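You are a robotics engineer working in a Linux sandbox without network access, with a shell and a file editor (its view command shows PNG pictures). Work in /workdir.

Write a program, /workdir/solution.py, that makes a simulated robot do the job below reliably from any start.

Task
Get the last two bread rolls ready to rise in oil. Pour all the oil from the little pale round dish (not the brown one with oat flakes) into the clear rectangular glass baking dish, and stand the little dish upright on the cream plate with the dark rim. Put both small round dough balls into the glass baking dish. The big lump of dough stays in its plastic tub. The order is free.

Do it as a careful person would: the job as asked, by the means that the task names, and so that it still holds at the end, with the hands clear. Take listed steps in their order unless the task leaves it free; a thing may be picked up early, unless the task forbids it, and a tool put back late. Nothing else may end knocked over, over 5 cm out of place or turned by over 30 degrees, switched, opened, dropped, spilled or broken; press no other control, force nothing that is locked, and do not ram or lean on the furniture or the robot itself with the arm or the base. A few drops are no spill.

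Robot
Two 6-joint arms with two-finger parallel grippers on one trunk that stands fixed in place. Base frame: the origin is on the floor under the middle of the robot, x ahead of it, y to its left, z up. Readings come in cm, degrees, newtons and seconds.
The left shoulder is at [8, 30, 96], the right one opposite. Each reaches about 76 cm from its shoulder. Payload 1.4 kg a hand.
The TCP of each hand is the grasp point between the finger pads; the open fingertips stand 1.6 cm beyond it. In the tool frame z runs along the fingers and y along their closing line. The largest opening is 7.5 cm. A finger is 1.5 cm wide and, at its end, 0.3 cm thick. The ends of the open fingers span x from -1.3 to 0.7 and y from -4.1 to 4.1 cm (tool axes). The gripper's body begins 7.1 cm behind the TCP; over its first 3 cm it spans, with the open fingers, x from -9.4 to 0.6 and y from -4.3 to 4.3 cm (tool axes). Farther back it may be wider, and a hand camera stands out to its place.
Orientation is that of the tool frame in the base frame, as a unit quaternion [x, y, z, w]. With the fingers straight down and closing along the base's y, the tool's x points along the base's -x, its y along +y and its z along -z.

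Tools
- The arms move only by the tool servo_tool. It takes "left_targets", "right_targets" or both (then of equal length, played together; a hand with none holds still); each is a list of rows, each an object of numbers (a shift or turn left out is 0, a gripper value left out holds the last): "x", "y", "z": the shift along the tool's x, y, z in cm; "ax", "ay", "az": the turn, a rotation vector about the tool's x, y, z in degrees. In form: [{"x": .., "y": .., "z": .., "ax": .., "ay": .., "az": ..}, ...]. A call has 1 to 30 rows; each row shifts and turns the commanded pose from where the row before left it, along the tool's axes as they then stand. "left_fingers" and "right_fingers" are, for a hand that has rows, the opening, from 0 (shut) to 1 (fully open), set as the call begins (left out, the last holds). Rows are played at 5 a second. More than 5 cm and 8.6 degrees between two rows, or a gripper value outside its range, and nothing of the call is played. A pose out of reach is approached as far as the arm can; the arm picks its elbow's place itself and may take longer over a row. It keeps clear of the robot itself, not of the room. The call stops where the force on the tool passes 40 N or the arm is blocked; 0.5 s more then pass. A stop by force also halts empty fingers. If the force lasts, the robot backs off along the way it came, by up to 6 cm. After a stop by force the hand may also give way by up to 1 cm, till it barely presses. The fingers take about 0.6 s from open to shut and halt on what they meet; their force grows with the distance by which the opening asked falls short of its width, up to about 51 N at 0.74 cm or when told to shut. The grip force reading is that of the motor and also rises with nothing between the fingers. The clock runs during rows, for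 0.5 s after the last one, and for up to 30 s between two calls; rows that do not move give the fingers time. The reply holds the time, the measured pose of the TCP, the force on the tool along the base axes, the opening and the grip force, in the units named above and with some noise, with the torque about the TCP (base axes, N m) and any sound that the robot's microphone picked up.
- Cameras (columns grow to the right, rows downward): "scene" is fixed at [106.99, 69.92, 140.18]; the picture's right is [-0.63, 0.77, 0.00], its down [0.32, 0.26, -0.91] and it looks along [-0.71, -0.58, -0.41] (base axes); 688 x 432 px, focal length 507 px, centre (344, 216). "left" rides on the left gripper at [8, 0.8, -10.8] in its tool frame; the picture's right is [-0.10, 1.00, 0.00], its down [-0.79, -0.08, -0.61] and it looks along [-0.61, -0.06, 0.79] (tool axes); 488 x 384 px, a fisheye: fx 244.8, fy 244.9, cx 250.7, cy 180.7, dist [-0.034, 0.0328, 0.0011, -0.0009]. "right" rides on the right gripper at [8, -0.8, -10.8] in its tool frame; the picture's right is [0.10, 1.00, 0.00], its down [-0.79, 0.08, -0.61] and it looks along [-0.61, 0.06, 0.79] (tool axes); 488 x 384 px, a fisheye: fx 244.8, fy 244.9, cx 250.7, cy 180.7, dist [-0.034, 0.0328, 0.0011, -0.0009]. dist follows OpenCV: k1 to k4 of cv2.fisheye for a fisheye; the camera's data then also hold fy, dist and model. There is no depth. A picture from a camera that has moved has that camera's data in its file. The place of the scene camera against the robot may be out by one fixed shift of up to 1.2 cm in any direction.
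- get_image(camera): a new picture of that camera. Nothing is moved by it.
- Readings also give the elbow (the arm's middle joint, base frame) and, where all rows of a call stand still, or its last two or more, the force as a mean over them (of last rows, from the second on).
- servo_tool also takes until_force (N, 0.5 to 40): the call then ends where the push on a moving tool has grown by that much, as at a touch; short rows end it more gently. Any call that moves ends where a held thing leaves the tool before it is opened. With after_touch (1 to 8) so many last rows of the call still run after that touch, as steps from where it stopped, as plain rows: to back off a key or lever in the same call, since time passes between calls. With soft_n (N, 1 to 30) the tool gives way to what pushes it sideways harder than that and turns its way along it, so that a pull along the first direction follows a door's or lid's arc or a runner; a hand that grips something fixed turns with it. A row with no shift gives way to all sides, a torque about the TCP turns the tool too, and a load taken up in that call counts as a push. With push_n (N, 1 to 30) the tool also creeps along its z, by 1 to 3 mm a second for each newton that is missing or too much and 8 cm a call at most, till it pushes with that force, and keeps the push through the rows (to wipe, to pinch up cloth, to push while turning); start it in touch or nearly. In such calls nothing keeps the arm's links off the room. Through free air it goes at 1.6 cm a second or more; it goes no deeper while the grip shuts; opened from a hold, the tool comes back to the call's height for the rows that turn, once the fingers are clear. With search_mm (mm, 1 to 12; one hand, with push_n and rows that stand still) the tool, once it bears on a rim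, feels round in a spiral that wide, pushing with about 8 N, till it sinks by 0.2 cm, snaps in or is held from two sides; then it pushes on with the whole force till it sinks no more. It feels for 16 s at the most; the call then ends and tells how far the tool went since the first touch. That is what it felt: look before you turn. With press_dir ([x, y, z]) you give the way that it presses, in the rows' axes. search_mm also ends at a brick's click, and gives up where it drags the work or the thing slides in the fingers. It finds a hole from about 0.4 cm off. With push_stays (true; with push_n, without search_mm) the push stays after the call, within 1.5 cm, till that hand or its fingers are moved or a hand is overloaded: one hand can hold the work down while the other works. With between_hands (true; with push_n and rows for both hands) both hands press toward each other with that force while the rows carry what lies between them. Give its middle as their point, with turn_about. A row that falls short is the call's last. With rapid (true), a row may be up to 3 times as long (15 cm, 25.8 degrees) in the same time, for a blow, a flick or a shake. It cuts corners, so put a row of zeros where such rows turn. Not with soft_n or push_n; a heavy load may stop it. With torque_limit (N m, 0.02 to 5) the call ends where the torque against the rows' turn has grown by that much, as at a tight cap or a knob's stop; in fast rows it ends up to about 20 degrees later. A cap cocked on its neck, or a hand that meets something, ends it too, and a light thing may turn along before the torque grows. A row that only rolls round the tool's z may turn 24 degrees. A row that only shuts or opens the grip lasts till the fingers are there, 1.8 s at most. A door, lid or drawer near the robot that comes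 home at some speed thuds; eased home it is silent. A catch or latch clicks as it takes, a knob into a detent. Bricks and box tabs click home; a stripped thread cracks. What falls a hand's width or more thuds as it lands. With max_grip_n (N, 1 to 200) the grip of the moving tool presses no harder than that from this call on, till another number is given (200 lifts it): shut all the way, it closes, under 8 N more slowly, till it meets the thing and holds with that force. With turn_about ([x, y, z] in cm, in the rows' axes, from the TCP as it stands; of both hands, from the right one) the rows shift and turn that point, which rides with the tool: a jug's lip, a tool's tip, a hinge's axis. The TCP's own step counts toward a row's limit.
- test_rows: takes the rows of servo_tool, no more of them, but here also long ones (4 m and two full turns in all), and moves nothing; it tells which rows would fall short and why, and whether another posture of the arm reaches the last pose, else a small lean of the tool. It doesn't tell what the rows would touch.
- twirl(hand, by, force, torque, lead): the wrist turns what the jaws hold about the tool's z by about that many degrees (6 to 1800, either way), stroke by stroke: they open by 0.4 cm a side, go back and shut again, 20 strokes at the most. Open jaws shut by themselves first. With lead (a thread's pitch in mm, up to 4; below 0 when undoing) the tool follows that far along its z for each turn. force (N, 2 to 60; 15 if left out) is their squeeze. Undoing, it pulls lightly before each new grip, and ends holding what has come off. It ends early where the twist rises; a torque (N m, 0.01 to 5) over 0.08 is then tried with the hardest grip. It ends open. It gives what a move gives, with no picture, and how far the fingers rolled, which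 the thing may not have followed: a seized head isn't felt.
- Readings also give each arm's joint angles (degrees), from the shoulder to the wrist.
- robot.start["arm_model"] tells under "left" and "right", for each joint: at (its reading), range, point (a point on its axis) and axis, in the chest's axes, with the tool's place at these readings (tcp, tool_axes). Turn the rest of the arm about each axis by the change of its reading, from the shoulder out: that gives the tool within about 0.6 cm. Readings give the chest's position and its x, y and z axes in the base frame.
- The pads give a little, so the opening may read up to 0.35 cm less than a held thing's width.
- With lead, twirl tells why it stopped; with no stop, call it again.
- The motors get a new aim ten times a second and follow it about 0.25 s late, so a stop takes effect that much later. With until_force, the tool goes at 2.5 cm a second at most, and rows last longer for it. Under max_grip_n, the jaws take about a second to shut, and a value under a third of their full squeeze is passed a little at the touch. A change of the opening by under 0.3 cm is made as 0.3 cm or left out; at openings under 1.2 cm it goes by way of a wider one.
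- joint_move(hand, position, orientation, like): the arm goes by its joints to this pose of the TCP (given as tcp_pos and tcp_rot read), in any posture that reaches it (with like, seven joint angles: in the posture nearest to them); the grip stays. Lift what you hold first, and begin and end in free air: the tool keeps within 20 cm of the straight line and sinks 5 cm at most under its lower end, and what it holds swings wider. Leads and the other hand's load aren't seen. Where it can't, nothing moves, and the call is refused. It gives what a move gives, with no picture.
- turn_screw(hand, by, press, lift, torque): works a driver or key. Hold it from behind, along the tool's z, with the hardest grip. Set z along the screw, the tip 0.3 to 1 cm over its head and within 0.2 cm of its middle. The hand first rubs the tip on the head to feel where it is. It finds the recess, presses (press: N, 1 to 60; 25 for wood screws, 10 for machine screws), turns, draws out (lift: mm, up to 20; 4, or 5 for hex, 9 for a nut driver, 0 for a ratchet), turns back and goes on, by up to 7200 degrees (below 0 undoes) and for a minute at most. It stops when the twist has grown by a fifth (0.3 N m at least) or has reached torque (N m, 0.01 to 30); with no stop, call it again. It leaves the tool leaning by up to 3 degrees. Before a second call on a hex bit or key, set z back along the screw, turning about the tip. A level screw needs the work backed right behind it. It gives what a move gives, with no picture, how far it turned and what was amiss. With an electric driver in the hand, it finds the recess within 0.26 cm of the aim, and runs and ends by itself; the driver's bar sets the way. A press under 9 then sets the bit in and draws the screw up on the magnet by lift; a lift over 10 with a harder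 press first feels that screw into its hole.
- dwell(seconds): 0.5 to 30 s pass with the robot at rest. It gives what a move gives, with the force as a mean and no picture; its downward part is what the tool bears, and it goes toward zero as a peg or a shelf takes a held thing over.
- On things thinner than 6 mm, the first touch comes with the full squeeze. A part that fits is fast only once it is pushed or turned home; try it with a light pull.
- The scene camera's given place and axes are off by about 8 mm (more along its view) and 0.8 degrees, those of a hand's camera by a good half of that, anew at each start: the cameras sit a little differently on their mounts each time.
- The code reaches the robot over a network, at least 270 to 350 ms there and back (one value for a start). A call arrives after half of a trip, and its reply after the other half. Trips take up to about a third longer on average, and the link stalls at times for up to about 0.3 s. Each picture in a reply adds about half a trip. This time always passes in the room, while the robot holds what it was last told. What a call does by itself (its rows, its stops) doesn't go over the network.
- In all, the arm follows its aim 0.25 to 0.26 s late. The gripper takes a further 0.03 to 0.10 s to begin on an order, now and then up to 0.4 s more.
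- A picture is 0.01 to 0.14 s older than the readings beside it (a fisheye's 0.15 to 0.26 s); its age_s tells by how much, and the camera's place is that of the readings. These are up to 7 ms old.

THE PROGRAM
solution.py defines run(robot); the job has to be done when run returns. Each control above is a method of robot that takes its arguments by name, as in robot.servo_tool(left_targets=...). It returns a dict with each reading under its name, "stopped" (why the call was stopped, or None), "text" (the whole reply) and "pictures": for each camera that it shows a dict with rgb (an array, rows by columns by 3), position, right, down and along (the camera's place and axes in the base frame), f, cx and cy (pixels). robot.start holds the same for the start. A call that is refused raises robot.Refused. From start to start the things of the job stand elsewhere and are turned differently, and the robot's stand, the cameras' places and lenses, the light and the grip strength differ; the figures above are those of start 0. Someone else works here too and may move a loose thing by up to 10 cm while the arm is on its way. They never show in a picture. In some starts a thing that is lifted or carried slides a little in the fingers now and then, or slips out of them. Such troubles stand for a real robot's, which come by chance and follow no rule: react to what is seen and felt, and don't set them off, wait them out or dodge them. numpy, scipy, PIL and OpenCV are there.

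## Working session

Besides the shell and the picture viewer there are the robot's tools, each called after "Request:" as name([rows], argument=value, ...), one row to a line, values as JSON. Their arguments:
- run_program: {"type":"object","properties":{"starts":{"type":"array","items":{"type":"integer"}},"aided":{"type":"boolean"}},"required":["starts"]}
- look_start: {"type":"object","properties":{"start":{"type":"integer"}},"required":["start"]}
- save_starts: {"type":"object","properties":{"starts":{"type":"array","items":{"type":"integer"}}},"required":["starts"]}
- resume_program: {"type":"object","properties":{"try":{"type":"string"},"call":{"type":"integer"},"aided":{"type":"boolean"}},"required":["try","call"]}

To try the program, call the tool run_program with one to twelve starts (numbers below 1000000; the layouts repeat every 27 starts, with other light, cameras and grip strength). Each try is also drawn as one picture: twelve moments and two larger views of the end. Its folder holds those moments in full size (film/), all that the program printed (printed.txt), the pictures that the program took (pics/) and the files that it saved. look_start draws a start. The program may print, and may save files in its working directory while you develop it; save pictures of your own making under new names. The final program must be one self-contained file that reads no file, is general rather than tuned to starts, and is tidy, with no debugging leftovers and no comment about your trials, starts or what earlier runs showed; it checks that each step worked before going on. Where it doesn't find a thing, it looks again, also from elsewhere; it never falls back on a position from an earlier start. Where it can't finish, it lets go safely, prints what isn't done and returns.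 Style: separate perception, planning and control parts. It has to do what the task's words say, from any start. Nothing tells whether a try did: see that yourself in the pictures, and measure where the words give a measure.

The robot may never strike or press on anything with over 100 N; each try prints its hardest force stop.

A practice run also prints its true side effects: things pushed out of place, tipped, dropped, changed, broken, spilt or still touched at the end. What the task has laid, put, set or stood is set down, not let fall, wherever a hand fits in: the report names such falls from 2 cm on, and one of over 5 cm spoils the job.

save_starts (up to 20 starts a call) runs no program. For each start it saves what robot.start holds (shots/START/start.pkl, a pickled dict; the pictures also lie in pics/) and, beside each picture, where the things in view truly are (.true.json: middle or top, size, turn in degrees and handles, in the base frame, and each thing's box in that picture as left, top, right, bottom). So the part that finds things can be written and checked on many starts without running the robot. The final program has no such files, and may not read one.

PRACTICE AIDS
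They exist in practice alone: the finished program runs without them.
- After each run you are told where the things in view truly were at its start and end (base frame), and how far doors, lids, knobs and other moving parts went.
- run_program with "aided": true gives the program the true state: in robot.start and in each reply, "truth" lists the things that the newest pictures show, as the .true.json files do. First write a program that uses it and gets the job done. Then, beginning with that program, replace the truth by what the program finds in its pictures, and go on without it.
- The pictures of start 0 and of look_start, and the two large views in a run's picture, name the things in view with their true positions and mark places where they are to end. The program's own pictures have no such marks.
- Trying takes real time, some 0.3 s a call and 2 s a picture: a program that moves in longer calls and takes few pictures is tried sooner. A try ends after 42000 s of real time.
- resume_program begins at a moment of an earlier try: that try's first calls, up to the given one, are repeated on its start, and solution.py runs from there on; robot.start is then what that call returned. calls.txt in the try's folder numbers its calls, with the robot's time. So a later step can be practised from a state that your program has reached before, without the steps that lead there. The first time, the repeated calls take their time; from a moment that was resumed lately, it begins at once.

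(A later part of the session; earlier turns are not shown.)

```bash
cd /workdir && cat src/c_plan.py src/d_ctrl.py src/z_dev.py mk.sh ed.py pv.py
```

```text
PINCH_LEAN, PINCH_DEPTH, PINCH_OPENING = 45.0, 1.4, 2.6
CARRY_LIFT, POUR_TILT = 8.3, 112.0
BALL_OPENING, RELEASE_OPENING = 6.8, 6.0
LEAST_ROOM = 0.2


class Kinematics:
    """Joint model of one arm, for whole batches of poses."""
    STRAIGHT_ELBOW = 20.0

    def __init__(self, start, hand):
        model = start["arm_model"][hand]
        chest = np.array(start["chest position"])
        used = np.linalg.norm(model["axis"], axis=1) > 0.5
        self.home = np.array(model["at"])[used]
        self.limits = np.array(model["range"])[used]
        self.limits[2, 0] = self.STRAIGHT_ELBOW
        self.points = np.array(model["point"])[used] + chest
        self.axes = unit(np.array(model["axis"])[used])
        self.tool = pose(model["tcp"] + chest, rot(rotvec(np.array(model["tool_axes"]).T)))
        self.base = self.points[0, :2]

    def heading(self, position):
        position = np.asarray(position)
        return np.degrees(np.arctan2(position[..., 1] - self.base[1], position[..., 0] - self.base[0]))

    def forward(self, joints):
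        frame = np.tile(np.eye(4), (len(joints), 1, 1))
        points, axes = [], []
        for point, axis, angle in zip(self.points, self.axes, (joints - self.home).T):
            points.append(frame[:, :3, :3] @ point + frame[:, :3, 3])
            axes.append(frame[:, :3, :3] @ axis)
            turn = rot(angle[:, None] * axis)
            frame = frame @ pose(point - turn @ point, turn)
        return frame @ self.tool, np.stack(points, 1), np.stack(axes, 1)

    def solve(self, poses):
        joints = np.tile([0.0, 30, 85, 30, 90, 0], (len(poses), 1))
        joints[:, 0] = self.heading(poses[:, :3, 3]) * self.axes[0, 2]
        for _ in range(18):
            now, points, axes = self.forward(joints)
            turn = np.radians(rotvec(poses[:, :3, :3] @ now[:, :3, :3].transpose(0, 2, 1)))
            error = np.concatenate([poses[:, :3, 3] - now[:, :3, 3], 20 * turn], 1)
            jacobian = np.concatenate([np.cross(axes, now[:, None, :3, 3] - points), 20 * axes], 2)
            normal = jacobian @ jacobian.transpose(0, 2, 1) + np.eye(6)
            step = np.degrees(np.linalg.solve(normal, jacobian @ error[..., None])[..., 0])
            step *= 30 / np.maximum(30, np.abs(step).max(1, keepdims=True))
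            joints = np.clip(joints + step, self.limits[:, 0] - 5, self.limits[:, 1] + 5)
        return joints, np.linalg.norm(error, axis=1)

    def margin(self, poses):
        """Degrees left to the nearest joint limit; negative when out of reach."""
        poses = np.asarray(poses)
        joints, error = self.solve(poses.reshape(-1, 4, 4))
        left = np.minimum(joints - self.limits[:, 0], self.limits[:, 1] - joints).min(1)
        return np.where(error < 0.1, left, -10 - error).reshape(poses.shape[:-2])


def hand_points(opening):
    """Points on the fingers, the gripper's body and the camera, in the tool frame."""
    sections = np.array([[1.6, -0.7, 0.4, 0.3], [0, -1.3, 0.7, 0.6], [-2, -3.0, 0.8, 1.2],
                         [-4.5, -5.5, 1.0, 2.2], [-6, -9.4, 1.0, 2.6], [-7.1, -9.4, 1.0, 2.6]])
    points = []
    for z in np.linspace(1.6, -7.1, 9):
        back, front, thick = (np.interp(-z, -sections[:, 0], column) for column in sections[:, 1:].T)
        points += itertools.product(np.linspace(back, front, 3),
                                    [s * (opening / 2 + t) for s in (-1, 1) for t in (0, thick)], [z])
    points += itertools.product([-9.4, -4.4, 0.6], [-4.3, 0, 4.3], [-7.1, -10.1])
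    points += itertools.product([-7.4, -1.4], [-3, 3], [-13, -16, -20])
    points += itertools.product([2, 4, 6], [0], [-11.7])
    points += [(8.7 + x, y, -11.7 + z) for x, z in ((1.5, 0), (-1.5, 0), (0, 1.5), (0, -1.5)) for y in (-1.9, 1.9)]
    return np.array(points)


PINCHING_HAND = hand_points(0.5)


def glass_clearance(points, glass):
    local = apply(inverse(glass_frame(glass)), points)
    above = local[..., 2] - GLASS_HEIGHT
    inside = depth_in_glass(points, glass) - 0.7 - 1.4 * np.clip(-above / GLASS_HEIGHT, 0, 1)
    outside = rounded_box_distance(local[..., :2], (GLASS_HANDLE, GLASS_RIM[1] + 0.7), 6.5)
    return corner_distance(np.maximum(inside, outside), above)


def column_clearance(points, place, radius, height):
    return corner_distance(np.linalg.norm(points[..., :2] - place[:2], axis=-1) - radius,
                           points[..., 2] - WORKTOP - height)


def corner_distance(sideways, above):
    return np.hypot(np.maximum(sideways, 0), np.maximum(above, 0)) + np.minimum(np.maximum(sideways, above), 0)


def clearance(poses, points, glass=None, bowl=None, plate=None, balls=()):
    """Least distance between the given things and the tool's points, for each pose."""
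    placed = apply(poses, points)
    columns = [(bowl, BOWL_RADIUS, BOWL_HEIGHT + PLATE_FLOOR), (plate, PLATE_RADIUS, PLATE_HEIGHT)]
    columns += [(ball, BALL_RADIUS + 0.2, 2 * BALL_MIDDLE + GLASS_FLOOR) for ball in balls]
    rooms = [column_clearance(placed, *column) for column in columns if column[0] is not None]
    if glass is not None:
        rooms.append(glass_clearance(placed, glass))
    return np.min(rooms, axis=(0, -1))


def bowl_pinch(side):
    """Tool pose that pinches the bowl's wall on one side, in the bowl's frame (rim centre, x ahead)."""
    slope, lean = np.radians(BOWL_SLOPE), np.radians(PINCH_LEAN)
    across = np.array([0, np.cos(slope), -side * np.sin(slope)])
    along = -np.cos(lean) * up_the_wall(side) + np.sin(lean) * np.array([1.0, 0, 0])
    position = np.array([-0.6, side * (BOWL_RADIUS - BOWL_WALL / 2), 0]) - (PINCH_DEPTH - 1.35) * up_the_wall(side)
    return pose(position, np.column_stack([np.cross(across, along), across, along]))


def up_the_wall(side):
    return np.array([0, side * np.sin(np.radians(BOWL_SLOPE)), np.cos(np.radians(BOWL_SLOPE))])


def bowl_points():
    rings = [(BOWL_RADIUS, 0), (3.5, -2), (2.2, -BOWL_HEIGHT)]
    return np.concatenate([spin(np.arange(0, 360, 22.5)) @ [radius, 0, z] for radius, z in rings])


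def plan_bowl_pick(kinematics, world, side):
    """The bowl's heading for the pinch, and the room that the hand has there."""
    swing = np.arange(-60, 61, 7.5)
    headings = kinematics.heading(world.bowl) + side * 15 + swing
    poses = pose([*world.bowl[:2], WORKTOP + BOWL_HEIGHT], spin(headings)) @ bowl_pinch(side)
    room = clearance(poses, hand_points(PINCH_OPENING), world.glass, None, world.plate, world.balls)
    margin = np.minimum(kinematics.margin(poses), kinematics.margin(shifted(poses, CARRY_LIFT * UP)))
    score = np.where(margin > 3, np.minimum(room, 4) + 0.1 * np.minimum(margin, 15) - 0.01 * np.abs(swing), -np.inf)
    best = np.argmax(score)
    return headings[best], room[best] if margin[best] > 3 else -np.inf


def pour_poses(option, tilts, in_bowl):
    """Tool poses that tip the bowl over one point of its rim, as low as the glass dish allows."""
    x, y, first_heading, last_heading, direction = option
    lip = BOWL_RADIUS * spin(direction)[:, 0]
    headings = np.interp(tilts, [15, POUR_TILT], [first_heading, last_heading])
    axes = spin(headings) @ rot(np.outer(tilts, np.cross(UP, unit(lip))))
    bowl = pose(np.array([x, y, 0]) - axes @ lip, axes)
    lowest = apply(bowl, np.concatenate([bowl_points(), apply(in_bowl, PINCHING_HAND)]))[..., 2].min(1)
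    return shifted(bowl, np.outer(WORKTOP + GLASS_HEIGHT + 2.8 - lowest, UP)) @ in_bowl


def plan_pour(kinematics, glass, in_bowl):
    """Where and how to tip the bowl, and how far the oil then lands from the glass dish's wall."""
    side = np.sign(in_bowl[1, 3])
    choices = grid(np.arange(-10, 10.1, 2), np.arange(-6, 6.1, 2), (15, 40), (0, 15, 30), (95, 110, 125))
    places = apply(glass_frame(glass), choices[:, :3] * [1, 1, 0])[:, :2]
    headings = kinematics.heading(places)[:, None] + side * choices[:, 2:4]
    options = np.column_stack([places, headings, -side * choices[:, 4]])
    toward = spin(options[:, 2] + options[:, 4])[:, :2, 0]
    room = np.minimum(depth_in_glass(places - 1.5 * toward, glass), depth_in_glass(places + 2.5 * toward, glass))
    order = np.argsort(-room)
    for group in np.array_split(order, 8):
        poses = [pour_poses(option, np.linspace(0, POUR_TILT, 5), in_bowl) for option in options[group]]
        margin = kinematics.margin(poses).min(1)
        if margin.max() > 5:
            best = group[np.argmax(np.where(margin > 5, room[group] + 0.1 * np.minimum(margin, 15), -np.inf))]
            return options[best], room[best]
    return None, -np.inf


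def plan_bowl_place(kinematics, world, in_bowl):
    """The bowl's pose on the plate, near its middle, and the room that the hand has there."""
    side = np.sign(in_bowl[1, 3])
    choices = grid(np.arange(-60, 61, 7.5), (0, 0.75, 1.5, 2.25))
    heading = kinematics.heading(world.plate)
    middle = np.array([*world.plate[:2], WORKTOP + PLATE_FLOOR + BOWL_HEIGHT])
    bowls = pose(middle - np.outer(choices[:, 1], spin(heading)[:, 0]), spin(heading + side * 25 + choices[:, 0]))
    poses = bowls @ in_bowl
    room = clearance(poses, hand_points(PINCH_OPENING), world.glass, balls=world.balls)
    margin = kinematics.margin(poses)
    score = np.minimum(room, 4) + 0.15 * np.minimum(margin, 20) - 0.01 * np.abs(choices[:, 0]) - 0.8 * choices[:, 1]
    best = np.argmax(np.where(margin > 3, score, -np.inf))
    return bowls[best], room[best] if margin[best] > 3 else -np.inf


def rate_oil_job(kinematics, world, side, full):
    """How comfortably one arm, pinching on one side, does what is left; -inf if not even the next step."""
    pick = plan_bowl_pick(kinematics, world, side)[1]
    place = plan_bowl_place(kinematics, world, bowl_pinch(side))[1]
    if pick < LEAST_ROOM or (place < LEAST_ROOM and not full):
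        return -np.inf
    pour = plan_pour(kinematics, world.glass, bowl_pinch(side))[1] if full else 0.0
    return min(pick, 3.0) + min(pour, 8.0) + np.clip(place, -6.0, 3.0)


def plan_ball_pick(kinematics, world, ball):
    """Tool pose round the ball with the fingertips on the worktop, and the room that the hand has there."""
    middle = np.array([*ball[:2], WORKTOP + BALL_MIDDLE])
    choices = grid(np.arange(-75, 76, 15), np.arange(5, 51, 5), np.arange(-90, 91, 15))
    axes = tool_axes(kinematics.heading(middle) + choices[:, 0], choices[:, 1], choices[:, 2])
    points = hand_points(BALL_OPENING)
    fingers = points[:, 2] > -7.2
    poses = pose(middle + 0.2 * axes[:, :, 0], axes)
    lift = WORKTOP - apply(poses, points[fingers])[..., 2].min(1)
    poses = shifted(poses, np.outer(lift, UP))
    others = [other for other in world.balls if distance(other, ball) > BALL_RADIUS]
    room = np.minimum(clearance(poses, points, world.glass, world.bowl, world.plate, others),
                      apply(poses, points[~fingers])[..., 2].min(1) - WORKTOP - 0.5)
    margin = kinematics.margin(poses)
    score = (2 * np.minimum(room, 2.0) - 4 * np.maximum(lift, 0) + 0.15 * np.minimum(margin, 15)
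             - np.abs(choices - [0, 20, 0]) @ [0.01, 0.02, 0.005])
    best = np.argmax(np.where(margin > 3, score, -np.inf))
    note('ball pick', choices[best], 'room %.1f lift %.1f margin %.1f' % (room[best], lift[best], margin[best]))  # DEBUG
    return poses[best], room[best] if margin[best] > 3 else -np.inf


def plan_ball_place(kinematics, world, picked, in_tool):
    """Tool pose that rests the ball on the glass dish's floor, much as it lay, and the room there."""
    choices = grid(np.arange(-10, 10.1, 2.5), (-3, 0, 3), np.arange(10, 51, 5), np.arange(-90, 91, 15))
    places = apply(glass_frame(world.glass), choices[:, :3] * [1, 1, 0] + [0, 0, GLASS_FLOOR + BALL_MIDDLE])
    axes = tool_axes(kinematics.heading(places), choices[:, 2], choices[:, 3])
    tipped = np.degrees(np.arccos(np.clip(axes[:, 2] @ picked[2, :3], -1, 1)))
    places, axes, tipped = (values[tipped < 35] for values in (places, axes, tipped))
    poses, points = pose(places - axes @ in_tool, axes), hand_points(RELEASE_OPENING)
    lift = np.maximum(0, WORKTOP + GLASS_FLOOR - apply(poses, points)[..., 2].min(1))
    poses = shifted(poses, np.outer(lift, UP))
    room = np.minimum(clearance(poses, points, world.glass, world.bowl, world.plate, world.balls),
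                      depth_in_glass(places, world.glass) - 2 - BALL_RADIUS)
    for other in world.balls:
        room = np.minimum(room, np.linalg.norm(places[:, :2] - other[:2], axis=1) - 2 * BALL_RADIUS)
    margin = kinematics.margin(poses)
    score = 2 * np.minimum(room, 3.0) - 3 * lift + 0.15 * np.minimum(margin, 15) - 0.04 * tipped
    if not any(depth_in_glass(other, world.glass) > 0 for other in world.balls):
        score += 0.15 * np.minimum(np.linalg.norm(places[:, :2] - world.glass[:2], axis=1), 5.0)
    best = np.argmax(np.where(margin > 3, score, -np.inf))
    note('ball place', places[best], 'room %.1f lift %.1f margin %.1f tipped %.0f' % (room[best], lift[best], margin[best], tipped[best]))  # DEBUG
    return poses[best], room[best] if margin[best] > 3 else -np.inf


def viewpoint(kinematics, target, back=9.0, height=19.0):
    """Tool pose from which the hand's camera looks down on the target, past the fingertips."""
    heading = kinematics.heading(target)
    reach = np.clip(distance(target, kinematics.base) - back, 24.0, 48.0)
    position = np.array([*kinematics.base, WORKTOP + height]) + reach * spin(heading)[:, 0]
    return pose(position, tool_axes(heading, 18))


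def within_reach(kinematics, path):
    """The path, with each pose tilted outward about the TCP as little as is needed to reach it."""
    path = np.array(path)
    for index in np.flatnonzero(kinematics.margin(path) < 2):
        goal = path[index]
        axis = -spin(kinematics.heading(goal[:3, 3]))[:, 1]
        options = pose(goal[:3, 3], rot(np.outer(np.arange(0, 61, 1.5), axis)) @ goal[:3, :3])
        path[index] = options[np.argmax(np.minimum(kinematics.margin(options), 2))]
    return list(path)


def between(a, b, part):
    turn = rot(part * rotvec(a[:3, :3].T @ b[:3, :3]))
    return pose(a[:3, 3] + part * (b[:3, 3] - a[:3, 3]), a[:3, :3] @ turn)


def gap(a, b):
    """The distance and the angle between two poses."""
    return np.array([np.linalg.norm(b[:3, 3] - a[:3, 3]), np.linalg.norm(rotvec(a[:3, :3].T @ b[:3, :3]))])


def eased_path(waypoints, speed, turn_speed):
    """Poses at the row rate along straight legs, starting and ending gently."""
    legs = [max(*gap(a, b) / (speed, turn_speed), 1e-6) for a, b in zip(waypoints, waypoints[1:])]
    knots = np.concatenate([[0], np.cumsum(legs)])
    count = int(np.ceil(knots[-1] * 5 * np.pi / 2)) + 1
    path = []
    for time in knots[-1] * (1 - np.cos(np.linspace(0, np.pi, count + 1)[1:])) / 2:
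        leg = min(np.searchsorted(knots, time, "right") - 1, len(legs) - 1)
        path.append(between(waypoints[leg], waypoints[leg + 1], (time - knots[leg]) / legs[leg]))
    return path


class Mishap(Exception):
    """A step did not go as planned; it may work when tried afresh."""


class Arm:
    """Moves one hand through poses in the base frame and keeps its readings."""
    SAFE_HEIGHT = WORKTOP + GLASS_HEIGHT + 4.5

    def __init__(self, robot, hand):
        self.robot, self.hand = robot, hand
        self.side = 1 if hand == "left" else -1
        self.kinematics = Kinematics(robot.start, hand)
        self.rest = pose([28, self.side * 46, 112], tool_axes(self.side * 5, 20))
        self.read(robot.start)
        self.aim = self.pose

    def read(self, readings):
        self.pose = tool_pose(readings, self.hand)
        self.opening = readings[self.hand + "_gripper_width"]

    def rows(self, path):
        """The servo rows for this path, with overlong steps split up."""
        rows, last = [], self.aim
        for goal in path:
            for left in range(int(max(gap(last, goal) / (4.8, 8.4))) + 1, 0, -1):
                step = inverse(last) @ between(last, goal, 1 / left)
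                values = map(float, [*step[:3, 3], *rotvec(step[:3, :3])])
                rows.append(dict(zip(("x", "y", "z", "ax", "ay", "az"), values)))
                last = last @ step
        return rows

    def play(self, path, opening=None, **options):
        rows = self.rows(path)
        if opening is not None:
            options[self.hand + "_fingers"] = float(opening / FULL_OPENING)
        for first in range(0, len(rows), 30):
            reply = self.robot.servo_tool(**{self.hand + "_targets": rows[first:first + 30]}, **options)
            self.read(reply)
            if reply["stopped"]:
                break
        note('  %s t=%.1f aim %s lag %s %s open %.2f F %s %s' % (self.hand, reply['time_s'], path[-1][:3, 3], self.pose[:3, 3] - path[-1][:3, 3], rotvec(self.pose[:3, :3] @ path[-1][:3, :3].T).round(1), self.opening, reply[self.hand + '_wrist_force'], reply['stopped'] or ''), *[l for l in reply['text'].split('\n') if 'reach' in l or 'sound' in l or 'hear' in l])  # DEBUG
        arrived = not reply["stopped"] and all(gap(path[-1], self.pose) < (3.5, 8.0))
        self.aim = path[-1] if arrived else self.pose
        if not arrived:
            raise Mishap(reply["stopped"] or f"the {self.hand} hand fell short of its goal")

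    def move(self, *waypoints, speed=16.0, turn_speed=36.0, **options):
        self.play(within_reach(self.kinematics, eased_path([self.aim, *waypoints], speed, turn_speed)), **options)

    def travel(self, goal, **options):
        """Goes to the goal above everything that stands on the worktop."""
        lifted = [shifted(end, max(0, self.SAFE_HEIGHT - end[2, 3]) * UP) for end in (self.aim, goal)]
        self.move(*lifted, goal, **options)

    def park(self):
        if gap(self.pose, self.rest)[0] > 3:
            self.travel(self.rest)

    def ahead_of(self, goal):
        """The aim that takes the hand to the goal while the joints lag as they do now."""
        return pose(goal[:3, 3] + self.aim[:3, 3] - self.pose[:3, 3],
                    goal[:3, :3] @ self.pose[:3, :3].T @ self.aim[:3, :3])

    def settle(self, goal, tolerance=0.25, tries=3, speed=5.0):
        """Brings the readings to the goal in spite of the joints' sag and friction."""
        for _ in range(tries):
            if any(gap(goal, self.pose) > (tolerance, 1.5)):
                self.move(self.ahead_of(goal), speed=speed, turn_speed=12.0)

    def touch_down(self, goal):
        """Lowers the hand at the goal's place till it no longer follows, then eases off."""
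        for _ in range(7):
            height = self.pose[2, 3]
            self.move(self.ahead_of(pose([*goal[:2, 3], height - 0.6], goal[:3, :3])), speed=3.0)
            if height - self.pose[2, 3] < 0.15 and self.pose[2, 3] - self.aim[2, 3] > 0.9:
                break
        self.move(shifted(self.aim, (self.pose[2, 3] - self.aim[2, 3]) * UP), speed=4.0)

    def grip(self, opening, force=200.0, rows=3):
        self.play([self.aim] * rows, opening, max_grip_n=force)

    def wait(self, seconds):
        self.read(self.robot.dwell(seconds=seconds))


import pickle as _pk, sys as _sys, time as _time, traceback as _tb
np.set_printoptions(precision=2, suppress=True, linewidth=250)
_notes = []
def note(*a): _notes.append(' '.join(str(x) for x in a))
class _Rec:
    def __init__(s, r):
        s._r = r; s.start = r.start; s.Refused = r.Refused; s.log = [('start', {}, r.start)]; s.T = None
    def __getattr__(s, n):
        f = getattr(s._r, n)
        def g(*a, **k):
            o = f(*a, **k)
            st = [x.name for x in _tb.extract_stack()[:-1] if x.name not in ('run', '_run', 'attempt', 'look', 'play', 'move', '<module>')][-3:]
            s.log.append((n, dict(k, _a=a, tag='.'.join(st[-2:]), stack=st), o))
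            if n == 'get_image':
                t = ['%s %s%s' % (t['name'][:5], t['centre'], ' tilt %s' % t['tilt'] if t.get('tilt') and t['name'] != 'dough ball' else '') for t in o.get('truth') or [] if t['name'] in ('oil dish', 'side plate', 'glass baking dish', 'dough ball')]
                note('PIC #%d' % (len(s.log) - 1), k['camera'], '.'.join(st), '|'.join(sorted(t)))
            return o
        return g
_run = run
def run(robot):
    robot = _Rec(robot); t0 = _time.process_time()
    try:
        _run(robot)
    except Exception:
        note(_tb.format_exc()); raise
    finally:
        note('cpu %.0f' % (_time.process_time() - t0))
        _pk.dump(robot.log, open('log.pkl', 'wb')); open('dbg.txt', 'w').write('\n'.join(_notes) + '\n')
#!/bin/bash
cd /workdir
if [ "$1" = final ]; then cat src/a_geom.py src/b0_view.py src/b1_find.py src/c_plan.py src/d_ctrl.py src/e_job.py | grep -v '# DEBUG$' > solution.py
else cat src/a_geom.py src/b0_view.py src/b1_find.py src/c_plan.py src/d_ctrl.py src/e_job.py src/z_dev.py > solution.py; fi
python -c "import solution" && wc -l solution.py
def sub(path,a,b,n=1):
    s=open('src/'+path).read(); assert a in s,(path,a); open('src/'+path,'w').write(s.replace(a,b) if n==0 else s.replace(a,b,n))
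def cut(path,a,b,new):
    s=open('src/'+path).read(); i=s.index(a); j=s.index(b,i) if b else len(s); open('src/'+path,'w').write(s[:i]+new+s[j:])
# pv.py RUN i j k ...   montage of logged pictures
from dev import *
L=pickle.load(open(glob.glob('runs/'+sys.argv[1])[0]+'/log.pkl','rb')); ims=[];lab=[]
zoom='z' in sys.argv
for i in [int(a) for a in sys.argv[2:] if a!='z']:
    for c,p in L[i][2]['pictures'].items():
        im=p['rgb']
        im=cv2.resize(im[60:250,150:350],None,fx=2,fy=2,interpolation=cv2.INTER_CUBIC) if zoom else cv2.resize(im,(488,384)) if len(sys.argv)>4 else im
        ims.append(im);lab.append('%d %s'%(i,L[i][1].get('tag','').split('.')[-1]))
show(ims,min(len(ims),4),lab)
```

```bash
cd /workdir && cut -c1-260 runs/013_start22/dbg.txt | head -120
```

```text
  left t=2.4 aim [ 28.  46. 112.] lag [ 0.06 -0.08 -0.09] [ 0.1  0.3 -0.1] open 7.49 F [1.4, 1.9, 2.4] 
  right t=6.7 aim [ 28. -46. 112.] lag [ 0.    0.07 -0.03] [-0.2  0.3  0. ] open 7.49 F [-1.0, 0.7, -3.0] 
PIC #3 scene _run_code.do_oil.search dough [48.0, 40.9, 91.5]|dough [60.9, 41.1, 91.5]|glass [50.3, 23.2, 92.7]|oil d [44.1, -7.0, 91.5]|side  [62.0, -5.0, 90.9]
detect plate scene [('0.86*', [62.7, -6.6, 0.0]), ('0.42c', [32.6, 18.9, 0.0]), ('0.40c', [46.0, 20.1, 0.0]), ('0.39c', [74.5, 56.5, 0.0])]
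  right t=12.8 aim [ 50.37 -11.68 109.  ] lag [ 0.2  -0.22 -0.72] [-0.4  1.  -0.3] open 7.49 F [9.8, 2.6, 5.7] 
PIC #5 right do_oil.search.look_down_on dough [48.0, 40.9, 91.5]|dough [60.9, 41.1, 91.5]|glass [50.3, 23.2, 92.7]|oil d [44.1, -7.0, 91.5]|side  [62.0, -5.0, 90.9]
detect plate hand [('0.91*', [62.1, -4.6, 0.0]), ('0.91', [62.1, -4.6, 0.0]), ('0.91', [62.2, -4.6, 0.0]), ('0.91', [62.1, -4.6, 0.0])] [-1.03 -1.27] [62.43 -4.25 92.08]
PIC #6 scene do_oil.search.anchor dough [48.0, 40.9, 91.5]|dough [60.9, 41.1, 91.5]|glass [50.3, 23.2, 92.7]|oil d [44.1, -7.0, 91.5]|side  [62.0, -5.0, 90.9]
detect plate scene [('0.86*', [62.7, -6.6, 0.0]), ('0.86', [62.7, -6.6, 0.0])]
scene error [ 0.38 -0.13  0.15  0.21  0.61 -0.1 ]
PIC #7 scene _run_code.do_oil.search dough [48.0, 40.9, 91.5]|dough [60.9, 41.1, 91.5]|glass [50.3, 23.2, 92.7]|oil d [44.1, -7.0, 91.5]|side  [62.0, -5.0, 90.9]
detect oil dish scene [('0.83*', [44.5, -7.3, 0.0]), ('0.45c', [58.5, 34.7, 0.0]), ('0.42c', [49.7, 20.9, 0.0]), ('0.40c', [35.5, 16.6, 0.0])]
  right t=17.5 aim [ 36.71 -11.92 109.  ] lag [ 0.45 -0.15 -0.3 ] [-0.1  0.5 -0.2] open 7.49 F [6.1, 1.7, 5.1] 
PIC #9 right do_oil.search.look_down_on dough [48.0, 40.9, 91.5]|dough [60.9, 41.1, 91.5]|glass [50.3, 23.2, 92.7]|oil d [44.1, -7.0, 91.5]|side  [62.0, -5.0, 90.9]
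detect oil dish hand [('0.85*', [43.8, -6.4, 0.0]), ('0.35', [63.3, -18.2, 0.0]), ('0.34', [58.3, -0.7, 0.0]), ('0.25c', [61.4, -17.2, 0.0])] [-1.36 -0.22] [44.18 -6.38 93.52]
PIC #10 scene do_oil.search.anchor dough [48.0, 40.9, 91.5]|dough [60.9, 41.1, 91.5]|glass [50.3, 23.2, 92.7]|oil d [44.1, -7.0, 91.5]|side  [62.0, -5.0, 90.9]
detect oil dish scene [('0.83*', [44.5, -7.3, 0.0]), ('0.83', [44.5, -7.3, 0.0])]
scene error [ 0.42 -0.17  0.15  0.32  0.89 -0.05]
PIC #11 scene _run_code.do_oil.glance dough [48.0, 40.9, 91.5]|dough [60.9, 41.1, 91.5]|glass [50.3, 23.2, 92.7]|oil d [44.1, -7.0, 91.5]|side  [62.0, -5.0, 90.9]
detect glass dish scene [('0.68*', [49.9, 23.6, 6.4]), ('0.68', [49.9, 23.6, 6.4]), ('0.68', [49.9, 23.6, 6.4])]
detect plate scene [('0.91*', [62.1, -4.8, 0.0]), ('0.30c', [48.3, 4.7, 0.0]), ('0.30c', [48.3, 4.7, 0.0])]
ratings {('left', -1): 14.0, ('left', 1): 14.1, ('right', -1): 14.1, ('right', 1): 13.7}
  right t=25.4 aim [ 28. -46. 112.] lag [ 0.05  0.19 -0.11] [-0.1  0.1 -0. ] open 7.49 F [-0.2, 1.2, -2.1] 
  left t=31.8 aim [45.99 -1.26 98.75] lag [0.33 0.03 0.65] [-0.1 -0.7  0.4] open 2.62 F [0.5, 0.4, 1.9] 
PIC #14 left do_oil.pick_bowl.spot dough [48.0, 40.9, 91.5]|dough [60.9, 41.1, 91.5]|glass [50.3, 23.2, 92.7]|oil d [44.1, -7.0, 91.5]|side  [62.0, -5.0, 90.9]
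detect oil dish hand [('0.88*', [44.0, -6.9, 0.0]), ('0.88', [44.0, -6.9, 0.0])] [0.26 1.17] [43.99 -7.01 93.32]
PIC #15 scene do_oil.pick_bowl.anchor dough [48.0, 40.9, 91.5]|dough [60.9, 41.1, 91.5]|glass [50.3, 23.2, 92.7]|oil d [44.1, -7.0, 91.5]|side  [62.0, -5.0, 90.9]
detect oil dish scene [('0.83*', [44.1, -6.8, 0.0]), ('0.83', [44.1, -6.8, 0.0])]
scene error [ 0.41 -0.18  0.14  0.33  0.85 -0.05]
PIC #16 scene do_oil.pick_bowl.glance dough [48.0, 40.9, 91.5]|dough [60.9, 41.1, 91.5]|glass [50.3, 23.2, 92.7]|oil d [44.1, -7.0, 91.5]|side  [62.0, -5.0, 90.9]
detect glass dish scene [('0.76*', [50.0, 23.5, 6.6]), ('0.76', [50.0, 23.5, 6.6]), ('0.76', [50.0, 23.5, 6.6])]
detect plate scene [('0.92*', [62.0, -4.8, 0.0]), ('0.31c', [48.1, 4.4, 0.0]), ('0.31c', [48.1, 4.4, 0.0])]
  left t=36.1 aim [45.46 -2.54 95.43] lag [0.25 0.02 0.71] [ 0.  -0.6 -0.1] open 2.62 F [0.1, 0.1, 1.4] 
PIC #18 left _run_code.do_oil.pick_bowl dough [48.0, 40.9, 91.5]|dough [60.9, 41.1, 91.5]|glass [50.3, 23.2, 92.7]|oil d [44.1, -7.0, 91.5]|side  [62.0, -5.0, 90.9]
bowl in hand 0.83 [-0.03  0.03  0.    0.03  0.4 ]
  left t=38.7 aim [45.21 -3.19 92.49] lag [0.11 0.04 0.72] [-0.2 -0.3 -0.2] open 2.62 F [-0.7, 1.9, 2.1] 
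PIC #20 left _run_code.do_oil.pick_bowl dough [48.0, 40.9, 91.5]|dough [60.9, 41.1, 91.5]|glass [50.3, 23.2, 92.7]|oil d [44.1, -7.0, 91.5]|side  [62.0, -5.0, 90.9]
bowl in hand 0.65 [-0.2  -0.22  0.91  0.85  3.17]
  left t=40.8 aim [45.86 -3.9  92.07] lag [-0.11  0.24  0.16] [-0.2 -0.1 -0.2] open 2.62 F [-3.9, 3.2, -0.5] 
  left t=42.0 aim [46.08 -4.1  92.62] lag [0.02 0.13 0.17] [-0.5 -0.1 -0.2] open 2.62 F [-4.6, 3.5, -0.6] 
  left t=43.8 aim [46.08 -4.1  92.62] lag [0.03 0.2  0.2 ] [-0.1  0.   0.2] open 0.77 F [-4.7, 3.6, 0.3] 
PIC #24 left do_oil.pick_bowl.watch_bowl dough [48.0, 40.9, 91.5]|dough [60.9, 41.1, 91.5]|glass [50.3, 23.2, 92.7]|oil d [44.3, -7.5, 91.7] tilt 5|side  [62.0, -5.0, 90.9]
bowl in hand 0.60 [-0.47 -0.42  0.28 -2.53  7.11]
  left t=46.5 aim [45.83 -3.53 94.45] lag [-0.24  0.37 -1.45] [1.5 2.5 0.2] open 0.77 F [2.0, -1.6, -0.7] 
  left t=48.1 aim [46.11 -3.71 96.1 ] lag [-0.23  0.32 -1.45] [1.7 1.9 0.2] open 0.77 F [4.6, -2.4, -1.3] 
PIC #27 left do_oil.pick_bowl.watch_bowl dough [48.0, 40.9, 91.5]|dough [60.9, 41.1, 91.5]|glass [50.3, 23.2, 92.7]|oil d [44.1, -7.0, 93.3] tilt 4|side  [62.0, -5.0, 90.9]
bowl in hand 0.64 [ 0.21  0.42 -0.73 -1.77 -7.05]
  left t=51.8 aim [ 46.44  -4.4  102.39] lag [-0.23  0.35 -0.5 ] [0.9 0.5 0.1] open 0.77 F [-5.2, 3.4, -3.0] 
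  left t=53.2 aim [ 46.44  -4.43 101.43] lag [-0.2   0.42 -0.57] [1.1 0.8 0.1] open 0.77 F [0.7, 0.2, -0.8] 
PIC #30 left do_oil.pick_bowl.watch_bowl dough [48.0, 40.9, 91.5]|dough [60.9, 41.1, 91.5]|glass [50.3, 23.2, 92.7]|oil d [44.3, -7.7, 99.3] tilt 4|side  [62.0, -5.0, 90.9]
bowl in hand 0.66 [ 0.04 -0.07  0.29  0.5   6.45]
PIC #31 scene do_oil.pour.glance dough [48.0, 40.9, 91.5]|dough [60.9, 41.1, 91.5]|glass [50.3, 23.2, 92.7]|oil d [44.3, -7.7, 99.3] tilt 4|side  [62.0, -5.0, 90.9]
detect glass dish scene [('0.76*', [50.0, 23.5, 6.6]), ('0.76', [49.9, 23.5, 6.6]), ('0.76', [49.9, 23.5, 6.8])]
detect plate scene [('0.93*', [62.0, -4.8, 0.0]), ('0.29c', [49.4, 6.2, 0.0]), ('0.23c', [49.1, -15.5, 0.0])]
pour [ 55.91  24.23  33.42  -6.58 -95.  ] 8.87837178315708
  left t=61.5 aim [ 51.3   31.08 101.06] lag [-0.86 -0.27 -0.86] [ 0.4  2.4 -0.8] open 0.77 F [-2.3, -1.2, -2.3] 
PIC #33 left do_oil.pour.watch_bowl dough [48.0, 40.9, 91.5]|dough [60.9, 41.1, 91.5]|glass [50.3, 23.2, 92.7]|oil d [52.6, 27.4, 99.1] tilt 2|side  [62.0, -5.0, 90.9]
bowl in hand 0.73 [-0.03  0.05 -0.11  0.12 -1.11]
PIC #34 scene do_oil.pour.glance dough [48.0, 40.9, 91.5]|dough [60.9, 41.1, 91.5]|glass [50.3, 23.2, 92.7]|oil d [52.6, 27.4, 99.1] tilt 2|side  [62.0, -5.0, 90.9]
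detect glass dish scene [('0.71*', [49.9, 23.6, 6.4]), ('0.71', [49.9, 23.6, 6.3]), ('0.71', [49.9, 23.6, 6.4])]
detect plate scene [('0.91*', [62.0, -4.8, 0.0]), ('0.91', [62.0, -4.8, 0.0]), ('0.31c', [49.4, 6.4, 0.0])]
  left t=75.9 aim [ 54.54  21.51 105.88] lag [-0.07  0.22  0.01] [-0.5  0.2  1. ] open 0.77 F [-0.6, 1.5, 2.8] 
PIC #38 left do_oil.pour.watch_bowl dough [48.0, 40.9, 91.5]|dough [60.9, 41.1, 91.5]|glass [50.3, 23.2, 92.7]|oil d [55.1, 24.3, 102.9] tilt 111|side  [62.0, -5.0, 90.9]
bowl in hand 0.76 [-0.08  0.06  0.01  0.11 -2.93]
  left t=85.1 aim [ 51.3   31.08 101.06] lag [-0.28  0.04 -0.85] [ 0.6  2.2 -0.1] open 0.24 F [2.6, -0.1, 0.0] 
PIC #40 left do_oil.stand_bowl_on_plate.watch_bowl dough [48.0, 40.9, 91.5]|dough [60.9, 41.1, 91.5]|glass [50.3, 23.2, 92.7]|oil d [53.2, 27.8, 98.2] tilt 4|side  [62.0, -5.0, 90.9]
bowl in hand 0.75 [ 0.59  0.16  0.54  3.73 -0.69]
MISHAP the oil dish is not in the fingers
  left t=91.6 aim [ 28.  46. 112.] lag [ 0.11 -0.01 -0.28] [-0.   0.5  0.5] open 0.24 F [1.9, 0.3, 0.5] 
PIC #43 scene _run_code.do_oil.search dough [48.0, 40.9, 91.5]|dough [60.9, 41.1, 91.5]|glass [50.3, 23.2, 92.7]|oil d [27.3, 42.8, 108.7] tilt 32|side  [62.0, -5.0, 90.9]
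detect plate scene [('0.92*', [62.0, -4.8, 0.0]), ('0.45c', [31.4, 21.7, 0.0]), ('0.40c', [74.2, 59.2, 0.0]), ('0.40c', [56.5, 24.1, 0.0])]
  right t=97.8 aim [ 49.79 -10.33 109.  ] lag [ 0.12 -0.21 -0.78] [-0.5  1.  -0.4] open 7.49 F [0.3, -0.5, -1.1] 
PIC #45 right do_oil.search.look_down_on dough [48.0, 40.9, 91.5]|dough [60.9, 41.1, 91.5]|glass [50.3, 23.2, 92.7]|oil d [27.3, 42.8, 108.7] tilt 32|side  [62.0, -5.0, 90.9]
detect plate hand [('0.91*', [62.2, -4.6, 0.0]), ('0.91', [62.3, -4.7, 0.0]), ('0.91', [62.3, -4.6, 0.0]), ('0.28c', [56.4, 9.9, 0.0])] [-0.81 -1.32] [62.48 -4.25 92.05]
PIC #46 scene do_oil.search.anchor dough [48.0, 40.9, 91.5]|dough [60.9, 41.1, 91.5]|glass [50.3, 23.2, 92.7]|oil d [27.3, 42.8, 108.7] tilt 32|side  [62.0, -5.0, 90.9]
detect plate scene [('0.91*', [62.0, -4.8, 0.0]), ('0.91', [62.0, -4.8, 0.0])]
scene error [ 0.45 -0.17  0.12  0.33  0.85 -0.07]
PIC #47 scene _run_code.do_oil.search dough [48.0, 40.9, 91.5]|dough [60.9, 41.1, 91.5]|glass [50.3, 23.2, 92.7]|oil d [27.3, 42.8, 108.7] tilt 32|side  [62.0, -5.0, 90.9]
detect oil dish scene [('0.45c', [58.0, 34.9, 0.0]), ('0.44c', [42.6, 17.3, 0.0]), ('0.40c', [33.9, 17.5, 0.0]), ('0.36c', [34.8, 28.2, 0.0])]
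  right t=102.7 aim [ 34.13 -14.37 109.  ] lag [ 0.34 -0.04 -0.2 ] [ 0.1 -0.1 -0.1] open 7.49 F [5.5, 2.5, 4.3] 
PIC #49 right do_oil.search.look_down_on dough [48.0, 40.9, 91.5]|dough [60.9, 41.1, 91.5]|glass [50.3, 23.2, 92.7]|oil d [27.3, 42.8, 108.7] tilt 32|side  [62.0, -5.0, 90.9]
detect oil dish hand [('0.37', [59.0, -0.9, 0.0]), ('0.27', [59.1, -19.1, 0.0]), ('0.26', [22.7, -1.7, 0.0]), ('0.21c', [51.0, -18.0, 0.0])]
  right t=107.8 aim [ 28. -46. 112.] lag [-0.19  0.16 -0.07] [-0.1  0.1 -0. ] open 7.49 F [-0.2, 1.6, -1.9] 
  left t=110.1 aim [ 37.38  39.41 109.  ] lag [-0.25 -0.19  0.17] [-0.1 -0.3 -0.2] open 7.46 F [-5.0, -1.1, -4.5]  heard: crash
PIC #52 left do_oil.search.look_down_on dough [48.0, 40.9, 91.5]|dough [60.9, 41.1, 91.5]|glass [50.3, 23.2, 92.7]|oil d [835.7, -670.4, -5998.7] tilt 31|side  [62.0, -5.0, 90.9]
detect oil dish hand [('0.41c', [38.5, 28.6, 0.0]), ('0.31', [53.6, 37.3, 0.0]), ('0.29c', [44.3, 38.1, 0.0]), ('0.28c', [61.2, 50.9, 0.0])]
  left t=114.1 aim [ 39.46  18.84 109.  ] lag [-0.14  0.2   0.02] [-0.1  0.   0.3] open 7.46 F [-4.7, 2.3, -6.6] 
PIC #54 left do_oil.search.look_down_on dough [48.0, 40.9, 91.5]|dough [60.9, 41.1, 91.5]|glass [50.3, 23.2, 92.7]|oil d [835.7, -670.4, -5998.7] tilt 31|side  [62.0, -5.0, 90.9]
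detect oil dish hand [('0.40c', [52.6, 6.4, 0.0]), ('0.36', [64.5, 12.9, 0.0]), ('0.33c', [46.0, 21.5, 0.0]), ('0.28', [61.0, 30.7, 0.0])]
  left t=119.0 aim [ 28.  46. 112.] lag [ 0.06 -0.01 -0.3 ] [-0.1  0.2  0.2] open 7.46 F [-1.6, -2.8, -4.6] 
  right t=123.8 aim [ 51.85 -15.77 109.  ] lag [ 0.19 -0.32 -0.64] [-0.4  0.9 -0.2] open 7.49 F [7.0, 1.2, 3.9] 
PIC #57 right do_oil.search.look_down_on dough [48.0, 40.9, 91.5]|dough [60.9, 41.1, 91.5]|glass [50.3, 23.2, 92.7]|oil d [835.7, -670.4, -5998.7] tilt 31|side  [62.0, -5.0, 90.9]
detect oil dish hand [('0.32c', [77.1, -13.6, 0.0]), ('0.32', [63.0, -18.3, 0.0]), ('0.31', [78.8, -4.9, 0.0]), ('0.27', [65.1, -25.3, 0.0])]
  right t=129.5 aim [ 28. -46. 112.] lag [ 0.19 -0.14 -0.17] [ 0.2  0.3 -0.2] open 7.49 F [2.6, -0.4, 0.7] 
  left t=133.2 aim [ 53.01  39.72 109.  ] lag [-0.02  0.24 -0.04] [-0.3  0.3 -0. ] open 7.46 F [9.2, 1.2, 6.2] 
PIC #60 left do_oil.search.look_down_on dough [48.0, 40.9, 91.5]|dough [60.9, 41.1, 91.5]|glass [50.3, 23.2, 92.7]|oil d [835.7, -670.4, -5998.7] tilt 31|side  [62.0, -5.0, 90.9]
detect oil dish hand [('0.35c', [76.6, 43.5, 0.0]), ('0.32', [68.8, 29.9, 0.0]), ('0.32', [68.6, 29.9, 0.0]), ('0.29c', [55.3, 37.5, 0.0])]
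  left t=137.3 aim [ 52.39  17.63 109.  ] lag [ 0.11  0.1  -0.55] [0.3 0.9 0.2] open 7.46 F [8.3, -1.4, 6.0] 
PIC #62 left do_oil.search.look_down_on dough [48.0, 40.9, 91.5]|dough [60.9, 41.1, 91.5]|glass [50.3, 23.2, 92.7]|oil d [835.7, -670.4, -5998.7] tilt 31|side  [62.0, -5.0, 90.9]
detect oil dish hand [('0.44', [53.0, 3.4, 0.0]), ('0.30', [62.7, 29.8, 0.0]), ('0.29', [68.0, 21.5, 0.0]), ('0.29', [68.0, 21.5, 0.0])]
  left t=142.9 aim [ 28.  46. 112.] lag [ 0.17  0.14 -0.06] [ 0.   0.1 -0.1] open 7.46 F [0.8, 0.2, -0.2] 
  right t=145.9 aim [ 37. -30. 109.] lag [-0.12 -0.2  -0.02] [ 0.1 -0.1  0. ] open 7.49 F [-5.1, -0.8, -5.2] 
PIC #65 right do_oil.search.look_down_on dough [48.0, 40.9, 91.5]|dough [60.9, 41.1, 91.5]|glass [50.3, 23.2, 92.7]|oil d [835.7, -670.4, -5998.7] tilt 31|side  [62.0, -5.0, 90.9]
detect oil dish hand [('0.35', [63.1, -26.4, 0.0]), ('0.34', [63.2, -23.0, 0.0]), ('0.26', [66.4, -18.6, 0.0]), ('0.25c', [62.4, -47.6, 0.0])]
  right t=149.8 aim [ 28. -46. 112.] lag [-0.14  0.   -0.19] [-0.1  0.3  0.1] open 7.49 F [-1.7, 4.1, -6.5] 
  left t=152.7 aim [ 44.17  51.57 109.  ] lag [-0.04  0.01  0.08] [-0.1  0.2 -0.2] open 7.46 F [4.0, 3.0, 3.3] 
PIC #68 left do_oil.search.look_down_on dough [48.0, 40.9, 91.5]|dough [60.9, 41.1, 91.5]|glass [50.3, 23.2, 92.7]|oil d [835.7, -670.4, -5998.7] tilt 31|side  [62.0, -5.0, 90.9]
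detect oil dish hand [('0.24c', [62.0, 46.1, 0.0]), ('0.23c', [48.6, 42.3, 0.0]), ('0.22', [55.1, 50.3, 0.0]), ('0.22', [65.8, 50.9, 0.0])]
MISHAP no oil dish was found
  left t=156.4 aim [ 28.  46. 112.] lag [ 0.06  0.31 -0.02] [ 0.5 -0.2  0.5] open 7.46 F [4.0, 1.2, 2.9] 
PIC #70 scene _run_code.do_oil.search dough [48.0, 40.9, 91.5]|dough [60.9, 41.1, 91.5]|glass [50.3, 23.2, 92.7]|oil d [835.7, -670.4, -5998.7] tilt 31|side  [62.0, -5.0, 90.9]
detect plate scene [('0.91*', [62.0, -4.8, 0.0]), ('0.44c', [31.4, 21.7, 0.0]), ('0.42c', [56.5, 24.2, 0.0]), ('0.41c', [74.2, 59.3, 0.0])]
  right t=162.4 aim [ 49.78 -10.32 109.  ] lag [ 0.09 -0.29 -0.69] [-0.5  0.6 -0.4] open 7.49 F [5.6, 1.3, 4.1] 
PIC #72 right do_oil.search.look_down_on dough [48.0, 40.9, 91.5]|dough [60.9, 41.1, 91.5]|glass [50.3, 23.2, 92.7]|oil d [835.7, -670.4, -5998.7] tilt 31|side  [62.0, -5.0, 90.9]
detect plate hand [('0.91*', [62.2, -4.6, 0.0]), ('0.91', [62.2, -4.6, 0.0]), ('0.91', [62.2, -4.6, 0.0]), ('0.27c', [56.3, 10.0, 0.0])] [-0.84 -1.19] [62.47 -4.22 92.04]
PIC #73 scene do_oil.search.anchor dough [48.0, 40.9, 91.5]|dough [60.9, 41.1, 91.5]|glass [50.3, 23.2, 92.7]|oil d [835.7, -670.4, -5998.7] tilt 31|side  [62.0, -5.0, 90.9]
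detect plate scene [('0.91*', [62.0, -4.8, 0.0]), ('0.91', [62.1, -4.8, 0.0])]
scene error [ 0.48 -0.17  0.1   0.34  0.85 -0.09]
PIC #74 scene _run_code.do_oil.search dough [48.0, 40.9, 91.5]|dough [60.9, 41.1, 91.5]|glass [50.3, 23.2, 92.7]|oil d [835.7, -670.4, -5998.7] tilt 31|side  [62.0, -5.0, 90.9]
detect oil dish scene [('0.46c', [58.1, 35.3, 0.0]), ('0.43c', [42.6, 17.4, 0.0]), ('0.41c', [35.1, 17.3, 0.0]), ('0.36c', [34.7, 28.4, 0.0])]
```

```bash
cd /workdir && ls runs/013_start22 runs/013_start22/film | head -40; cat runs/013_start22/printed.txt | head -40
```

```text
runs/013_start22:
calls.txt
dbg.txt
film
film.png
log.pkl
pics
printed.txt
solution.py

runs/013_start22/film:
00_0s.png
01_62s.png
02_124s.png
03_275s.png
04_357s.png
05_448s.png
06_494s.png
07_623s.png
08_682s.png
09_741s.png
10_800s.png
11_904s.png
the oil dish is not in the fingers; looking again
no oil dish was found; looking again
no oil dish was found; looking again
no oil dish was found; looking again
no oil dish was found; looking again
no oil dish was found; looking again
the dough ball is not where it was; looking again
no dough ball was found; looking again
no dough ball was found; looking again
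no dough ball was found; looking again
no dough ball was found; looking again
no dough ball was found; looking again
no dough ball was found; looking again
the left hand fell short of its goal; looking again
Not done: the oil dish does not stand on the plate
Not done: only 1 of the 2 dough balls are in the glass dish
```

```bash
cd /workdir && python pv.py 013_start22 20 24 27 30 33 38 40 && grep -n "ball\|MISHAP" runs/013_start22/dbg.txt | grep -v "^.*PIC" | cut -c1-250 | head -40
```

```text
68:MISHAP the oil dish is not in the fingers
109:MISHAP no oil dish was found
150:MISHAP no oil dish was found
191:MISHAP no oil dish was found
232:MISHAP no oil dish was found
273:MISHAP no oil dish was found
279:detect dough ball scene [('0.69*', [60.8, 41.9, 0.0]), ('0.48c', [72.9, 60.1, 0.0]), ('0.48c', [44.6, 28.4, 0.0]), ('0.46c', [32.6, 16.6, 0.0])]
282:detect dough ball hand [('0.78*', [60.1, 40.7, 0.0]), ('0.38c', [56.5, 36.3, 0.0]), ('0.34c', [52.0, 30.5, 0.0]), ('0.29c', [65.6, 31.8, 0.0])] [-0.01  0.07] [60.12 40.65 91.96]
284:detect dough ball scene [('0.68*', [60.8, 41.9, 0.0]), ('0.56*', [47.3, 42.1, 0.0]), ('0.51*', [57.4, 36.6, 0.0]), ('0.47c', [72.9, 60.0, 0.0])]
285:ball pick [-60.  45.   0.] room 1.6 lift -0.2 margin 15.1
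288:detect dough ball hand [('0.76*', [60.0, 41.8, 0.0]), ('0.29', [56.9, 36.7, 0.0])] [0.09 0.07] [60.02 41.77 92.08]
295:detect dough ball hand [('0.59*', [60.2, 41.7, 0.0]), ('0.30', [56.7, 38.3, 0.0])] [-0.03 -0.02] [60.23 41.71 91.77]
305:ball place [57.51 24.54 92.25] room 3.9 lift 0.0 margin 74.4 tipped 0
316:detect dough ball hand [('0.57*', [57.8, 24.5, 0.0]), ('0.31c', [55.5, 29.0, 0.0])] [-0.05  0.09] [57.85 24.49 92.16]
321:detect dough ball scene [('0.79*', [57.7, 25.3, 0.0]), ('0.55*', [47.3, 42.1, 0.0]), ('0.50*', [57.4, 36.6, 0.0]), ('0.49c', [72.9, 60.0, 0.0])]
324:detect dough ball hand [('0.90*', [47.5, 40.8, 0.0]), ('0.46c', [42.0, 29.2, 0.0]), ('0.36c', [56.5, 29.3, 0.0]), ('0.36c', [49.6, 36.6, 0.0])] [-0.02 -0.04] [47.46 40.86 91.54]
326:detect dough ball scene [('0.78*', [57.7, 25.3, 0.0]), ('0.49*', [47.1, 42.2, 0.0]), ('0.47c', [44.9, 28.5, 0.0]), ('0.45c', [32.4, 31.8, 0.0])]
327:ball pick [60. 20.  0.] room 2.3 lift -0.0 margin 27.2
330:detect dough ball hand [('0.83*', [47.8, 40.8, 0.0])] [-0.   -0.09] [47.8  40.78 91.65]
336:detect dough ball hand [('0.84*', [47.9, 40.8, 0.0])] [0.03 0.03] [47.89 40.82 91.52]
346:ball place [42.59 22.67 92.25] room 3.2 lift 0.0 margin 44.1 tipped 0
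356:detect dough ball hand [('0.45', [43.1, 22.5, 0.0]), ('0.24c', [39.1, 25.2, 0.0])]
357:detect dough ball hand [('0.45', [43.1, 22.5, 0.0]), ('0.44c', [30.8, 8.8, 0.0]), ('0.41c', [42.2, 29.2, 0.0]), ('0.36', [49.0, 11.9, 0.0])]
358:MISHAP the dough ball is not where it was
364:detect dough ball scene [('0.81*', [57.7, 25.3, 0.0]), ('0.50c', [44.6, 28.5, 0.0]), ('0.47c', [32.7, 16.6, 0.0]), ('0.47c', [72.9, 60.0, 0.0])]
367:detect dough ball hand [('0.42c', [58.9, -3.2, 0.0]), ('0.42c', [57.4, 6.1, 0.0]), ('0.30c', [26.3, -10.4, 0.0]), ('0.29c', [46.4, 2.0, 0.0])]
371:detect dough ball hand [('0.50c', [42.1, 29.1, 0.0]), ('0.34c', [56.5, 28.9, 0.0]), ('0.29c', [37.5, 29.9, 0.0]), ('0.28c', [54.4, 37.2, 0.0])]
374:detect dough ball hand [('0.67*', [57.5, 24.3, 0.0]), ('0.50*', [42.2, 22.6, 0.0]), ('0.47c', [41.8, 28.9, 0.0]), ('0.47c', [61.9, 1.0, 0.0])] [-0.05  0.02] [57.55 24.33 91.69]
378:detect dough ball hand [('0.42c', [74.4, -3.9, 0.0]), ('0.39c', [63.6, -24.2, 0.0]), ('0.37c', [63.7, -19.8, 0.0]), ('0.33c', [63.9, -15.2, 0.0])]
382:detect dough ball hand [('0.37c', [52.4, 30.4, 0.0]), ('0.32c', [56.4, 36.0, 0.0]), ('0.32c', [66.0, 31.8, 0.0]), ('0.29c', [60.9, 30.4, 0.0])]
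385:detect dough ball hand [('0.67*', [57.5, 24.2, 0.0]), ('0.37c', [56.4, 6.5, 0.0]), ('0.35c', [63.6, 1.1, 0.0]), ('0.33c', [66.8, 19.7, 0.0])] [-0.03 -0.06] [57.51 24.21 92.44]
389:detect dough ball hand [('0.55c', [63.5, -20.1, 0.0]), ('0.33c', [32.3, -14.9, 0.0]), ('0.32c', [57.3, -21.3, 0.0]), ('0.31', [35.3, -26.5, 0.0])]
393:detect dough ball hand [('0.29c', [62.5, 58.7, 0.0]), ('0.28c', [62.9, 54.2, 0.0]), ('0.27c', [56.6, 48.9, 0.0]), ('0.25c', [62.4, 70.6, 0.0])]
394:MISHAP no dough ball was found
400:detect dough ball scene [('0.81*', [57.7, 25.4, 0.0]), ('0.49*', [57.9, 36.3, 0.0]), ('0.47c', [72.9, 60.0, 0.0]), ('0.46c', [32.7, 16.6, 0.0])]
403:detect dough ball hand [('0.41c', [59.3, -2.8, 0.0]), ('0.31c', [26.4, -10.4, 0.0]), ('0.28c', [46.5, 1.8, 0.0]), ('0.28c', [50.5, -25.7, 0.0])]
407:detect dough ball hand [('0.49c', [42.1, 28.9, 0.0]), ('0.34c', [55.6, 36.7, 0.0]), ('0.29c', [37.6, 29.8, 0.0]), ('0.26c', [49.7, 36.6, 0.0])]
410:detect dough ball hand [('0.69*', [57.5, 24.4, 0.0]), ('0.50*', [42.4, 22.5, 0.0]), ('0.46c', [41.8, 28.9, 0.0]), ('0.45c', [61.8, 1.1, 0.0])] [0.03 0.02] [57.49 24.39 91.84]
414:detect dough ball hand [('0.41c', [74.5, -4.0, 0.0]), ('0.38c', [63.7, -24.2, 0.0]), ('0.37c', [63.7, -19.4, 0.0]), ('0.33c', [63.2, -15.8, 0.0])]
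418:detect dough ball hand [('0.37', [52.4, 30.4, 0.0]), ('0.37c', [72.2, 58.3, 0.0]), ('0.37c', [65.8, 31.8, 0.0]), ('0.30c', [60.8, 30.4, 0.0])]
```

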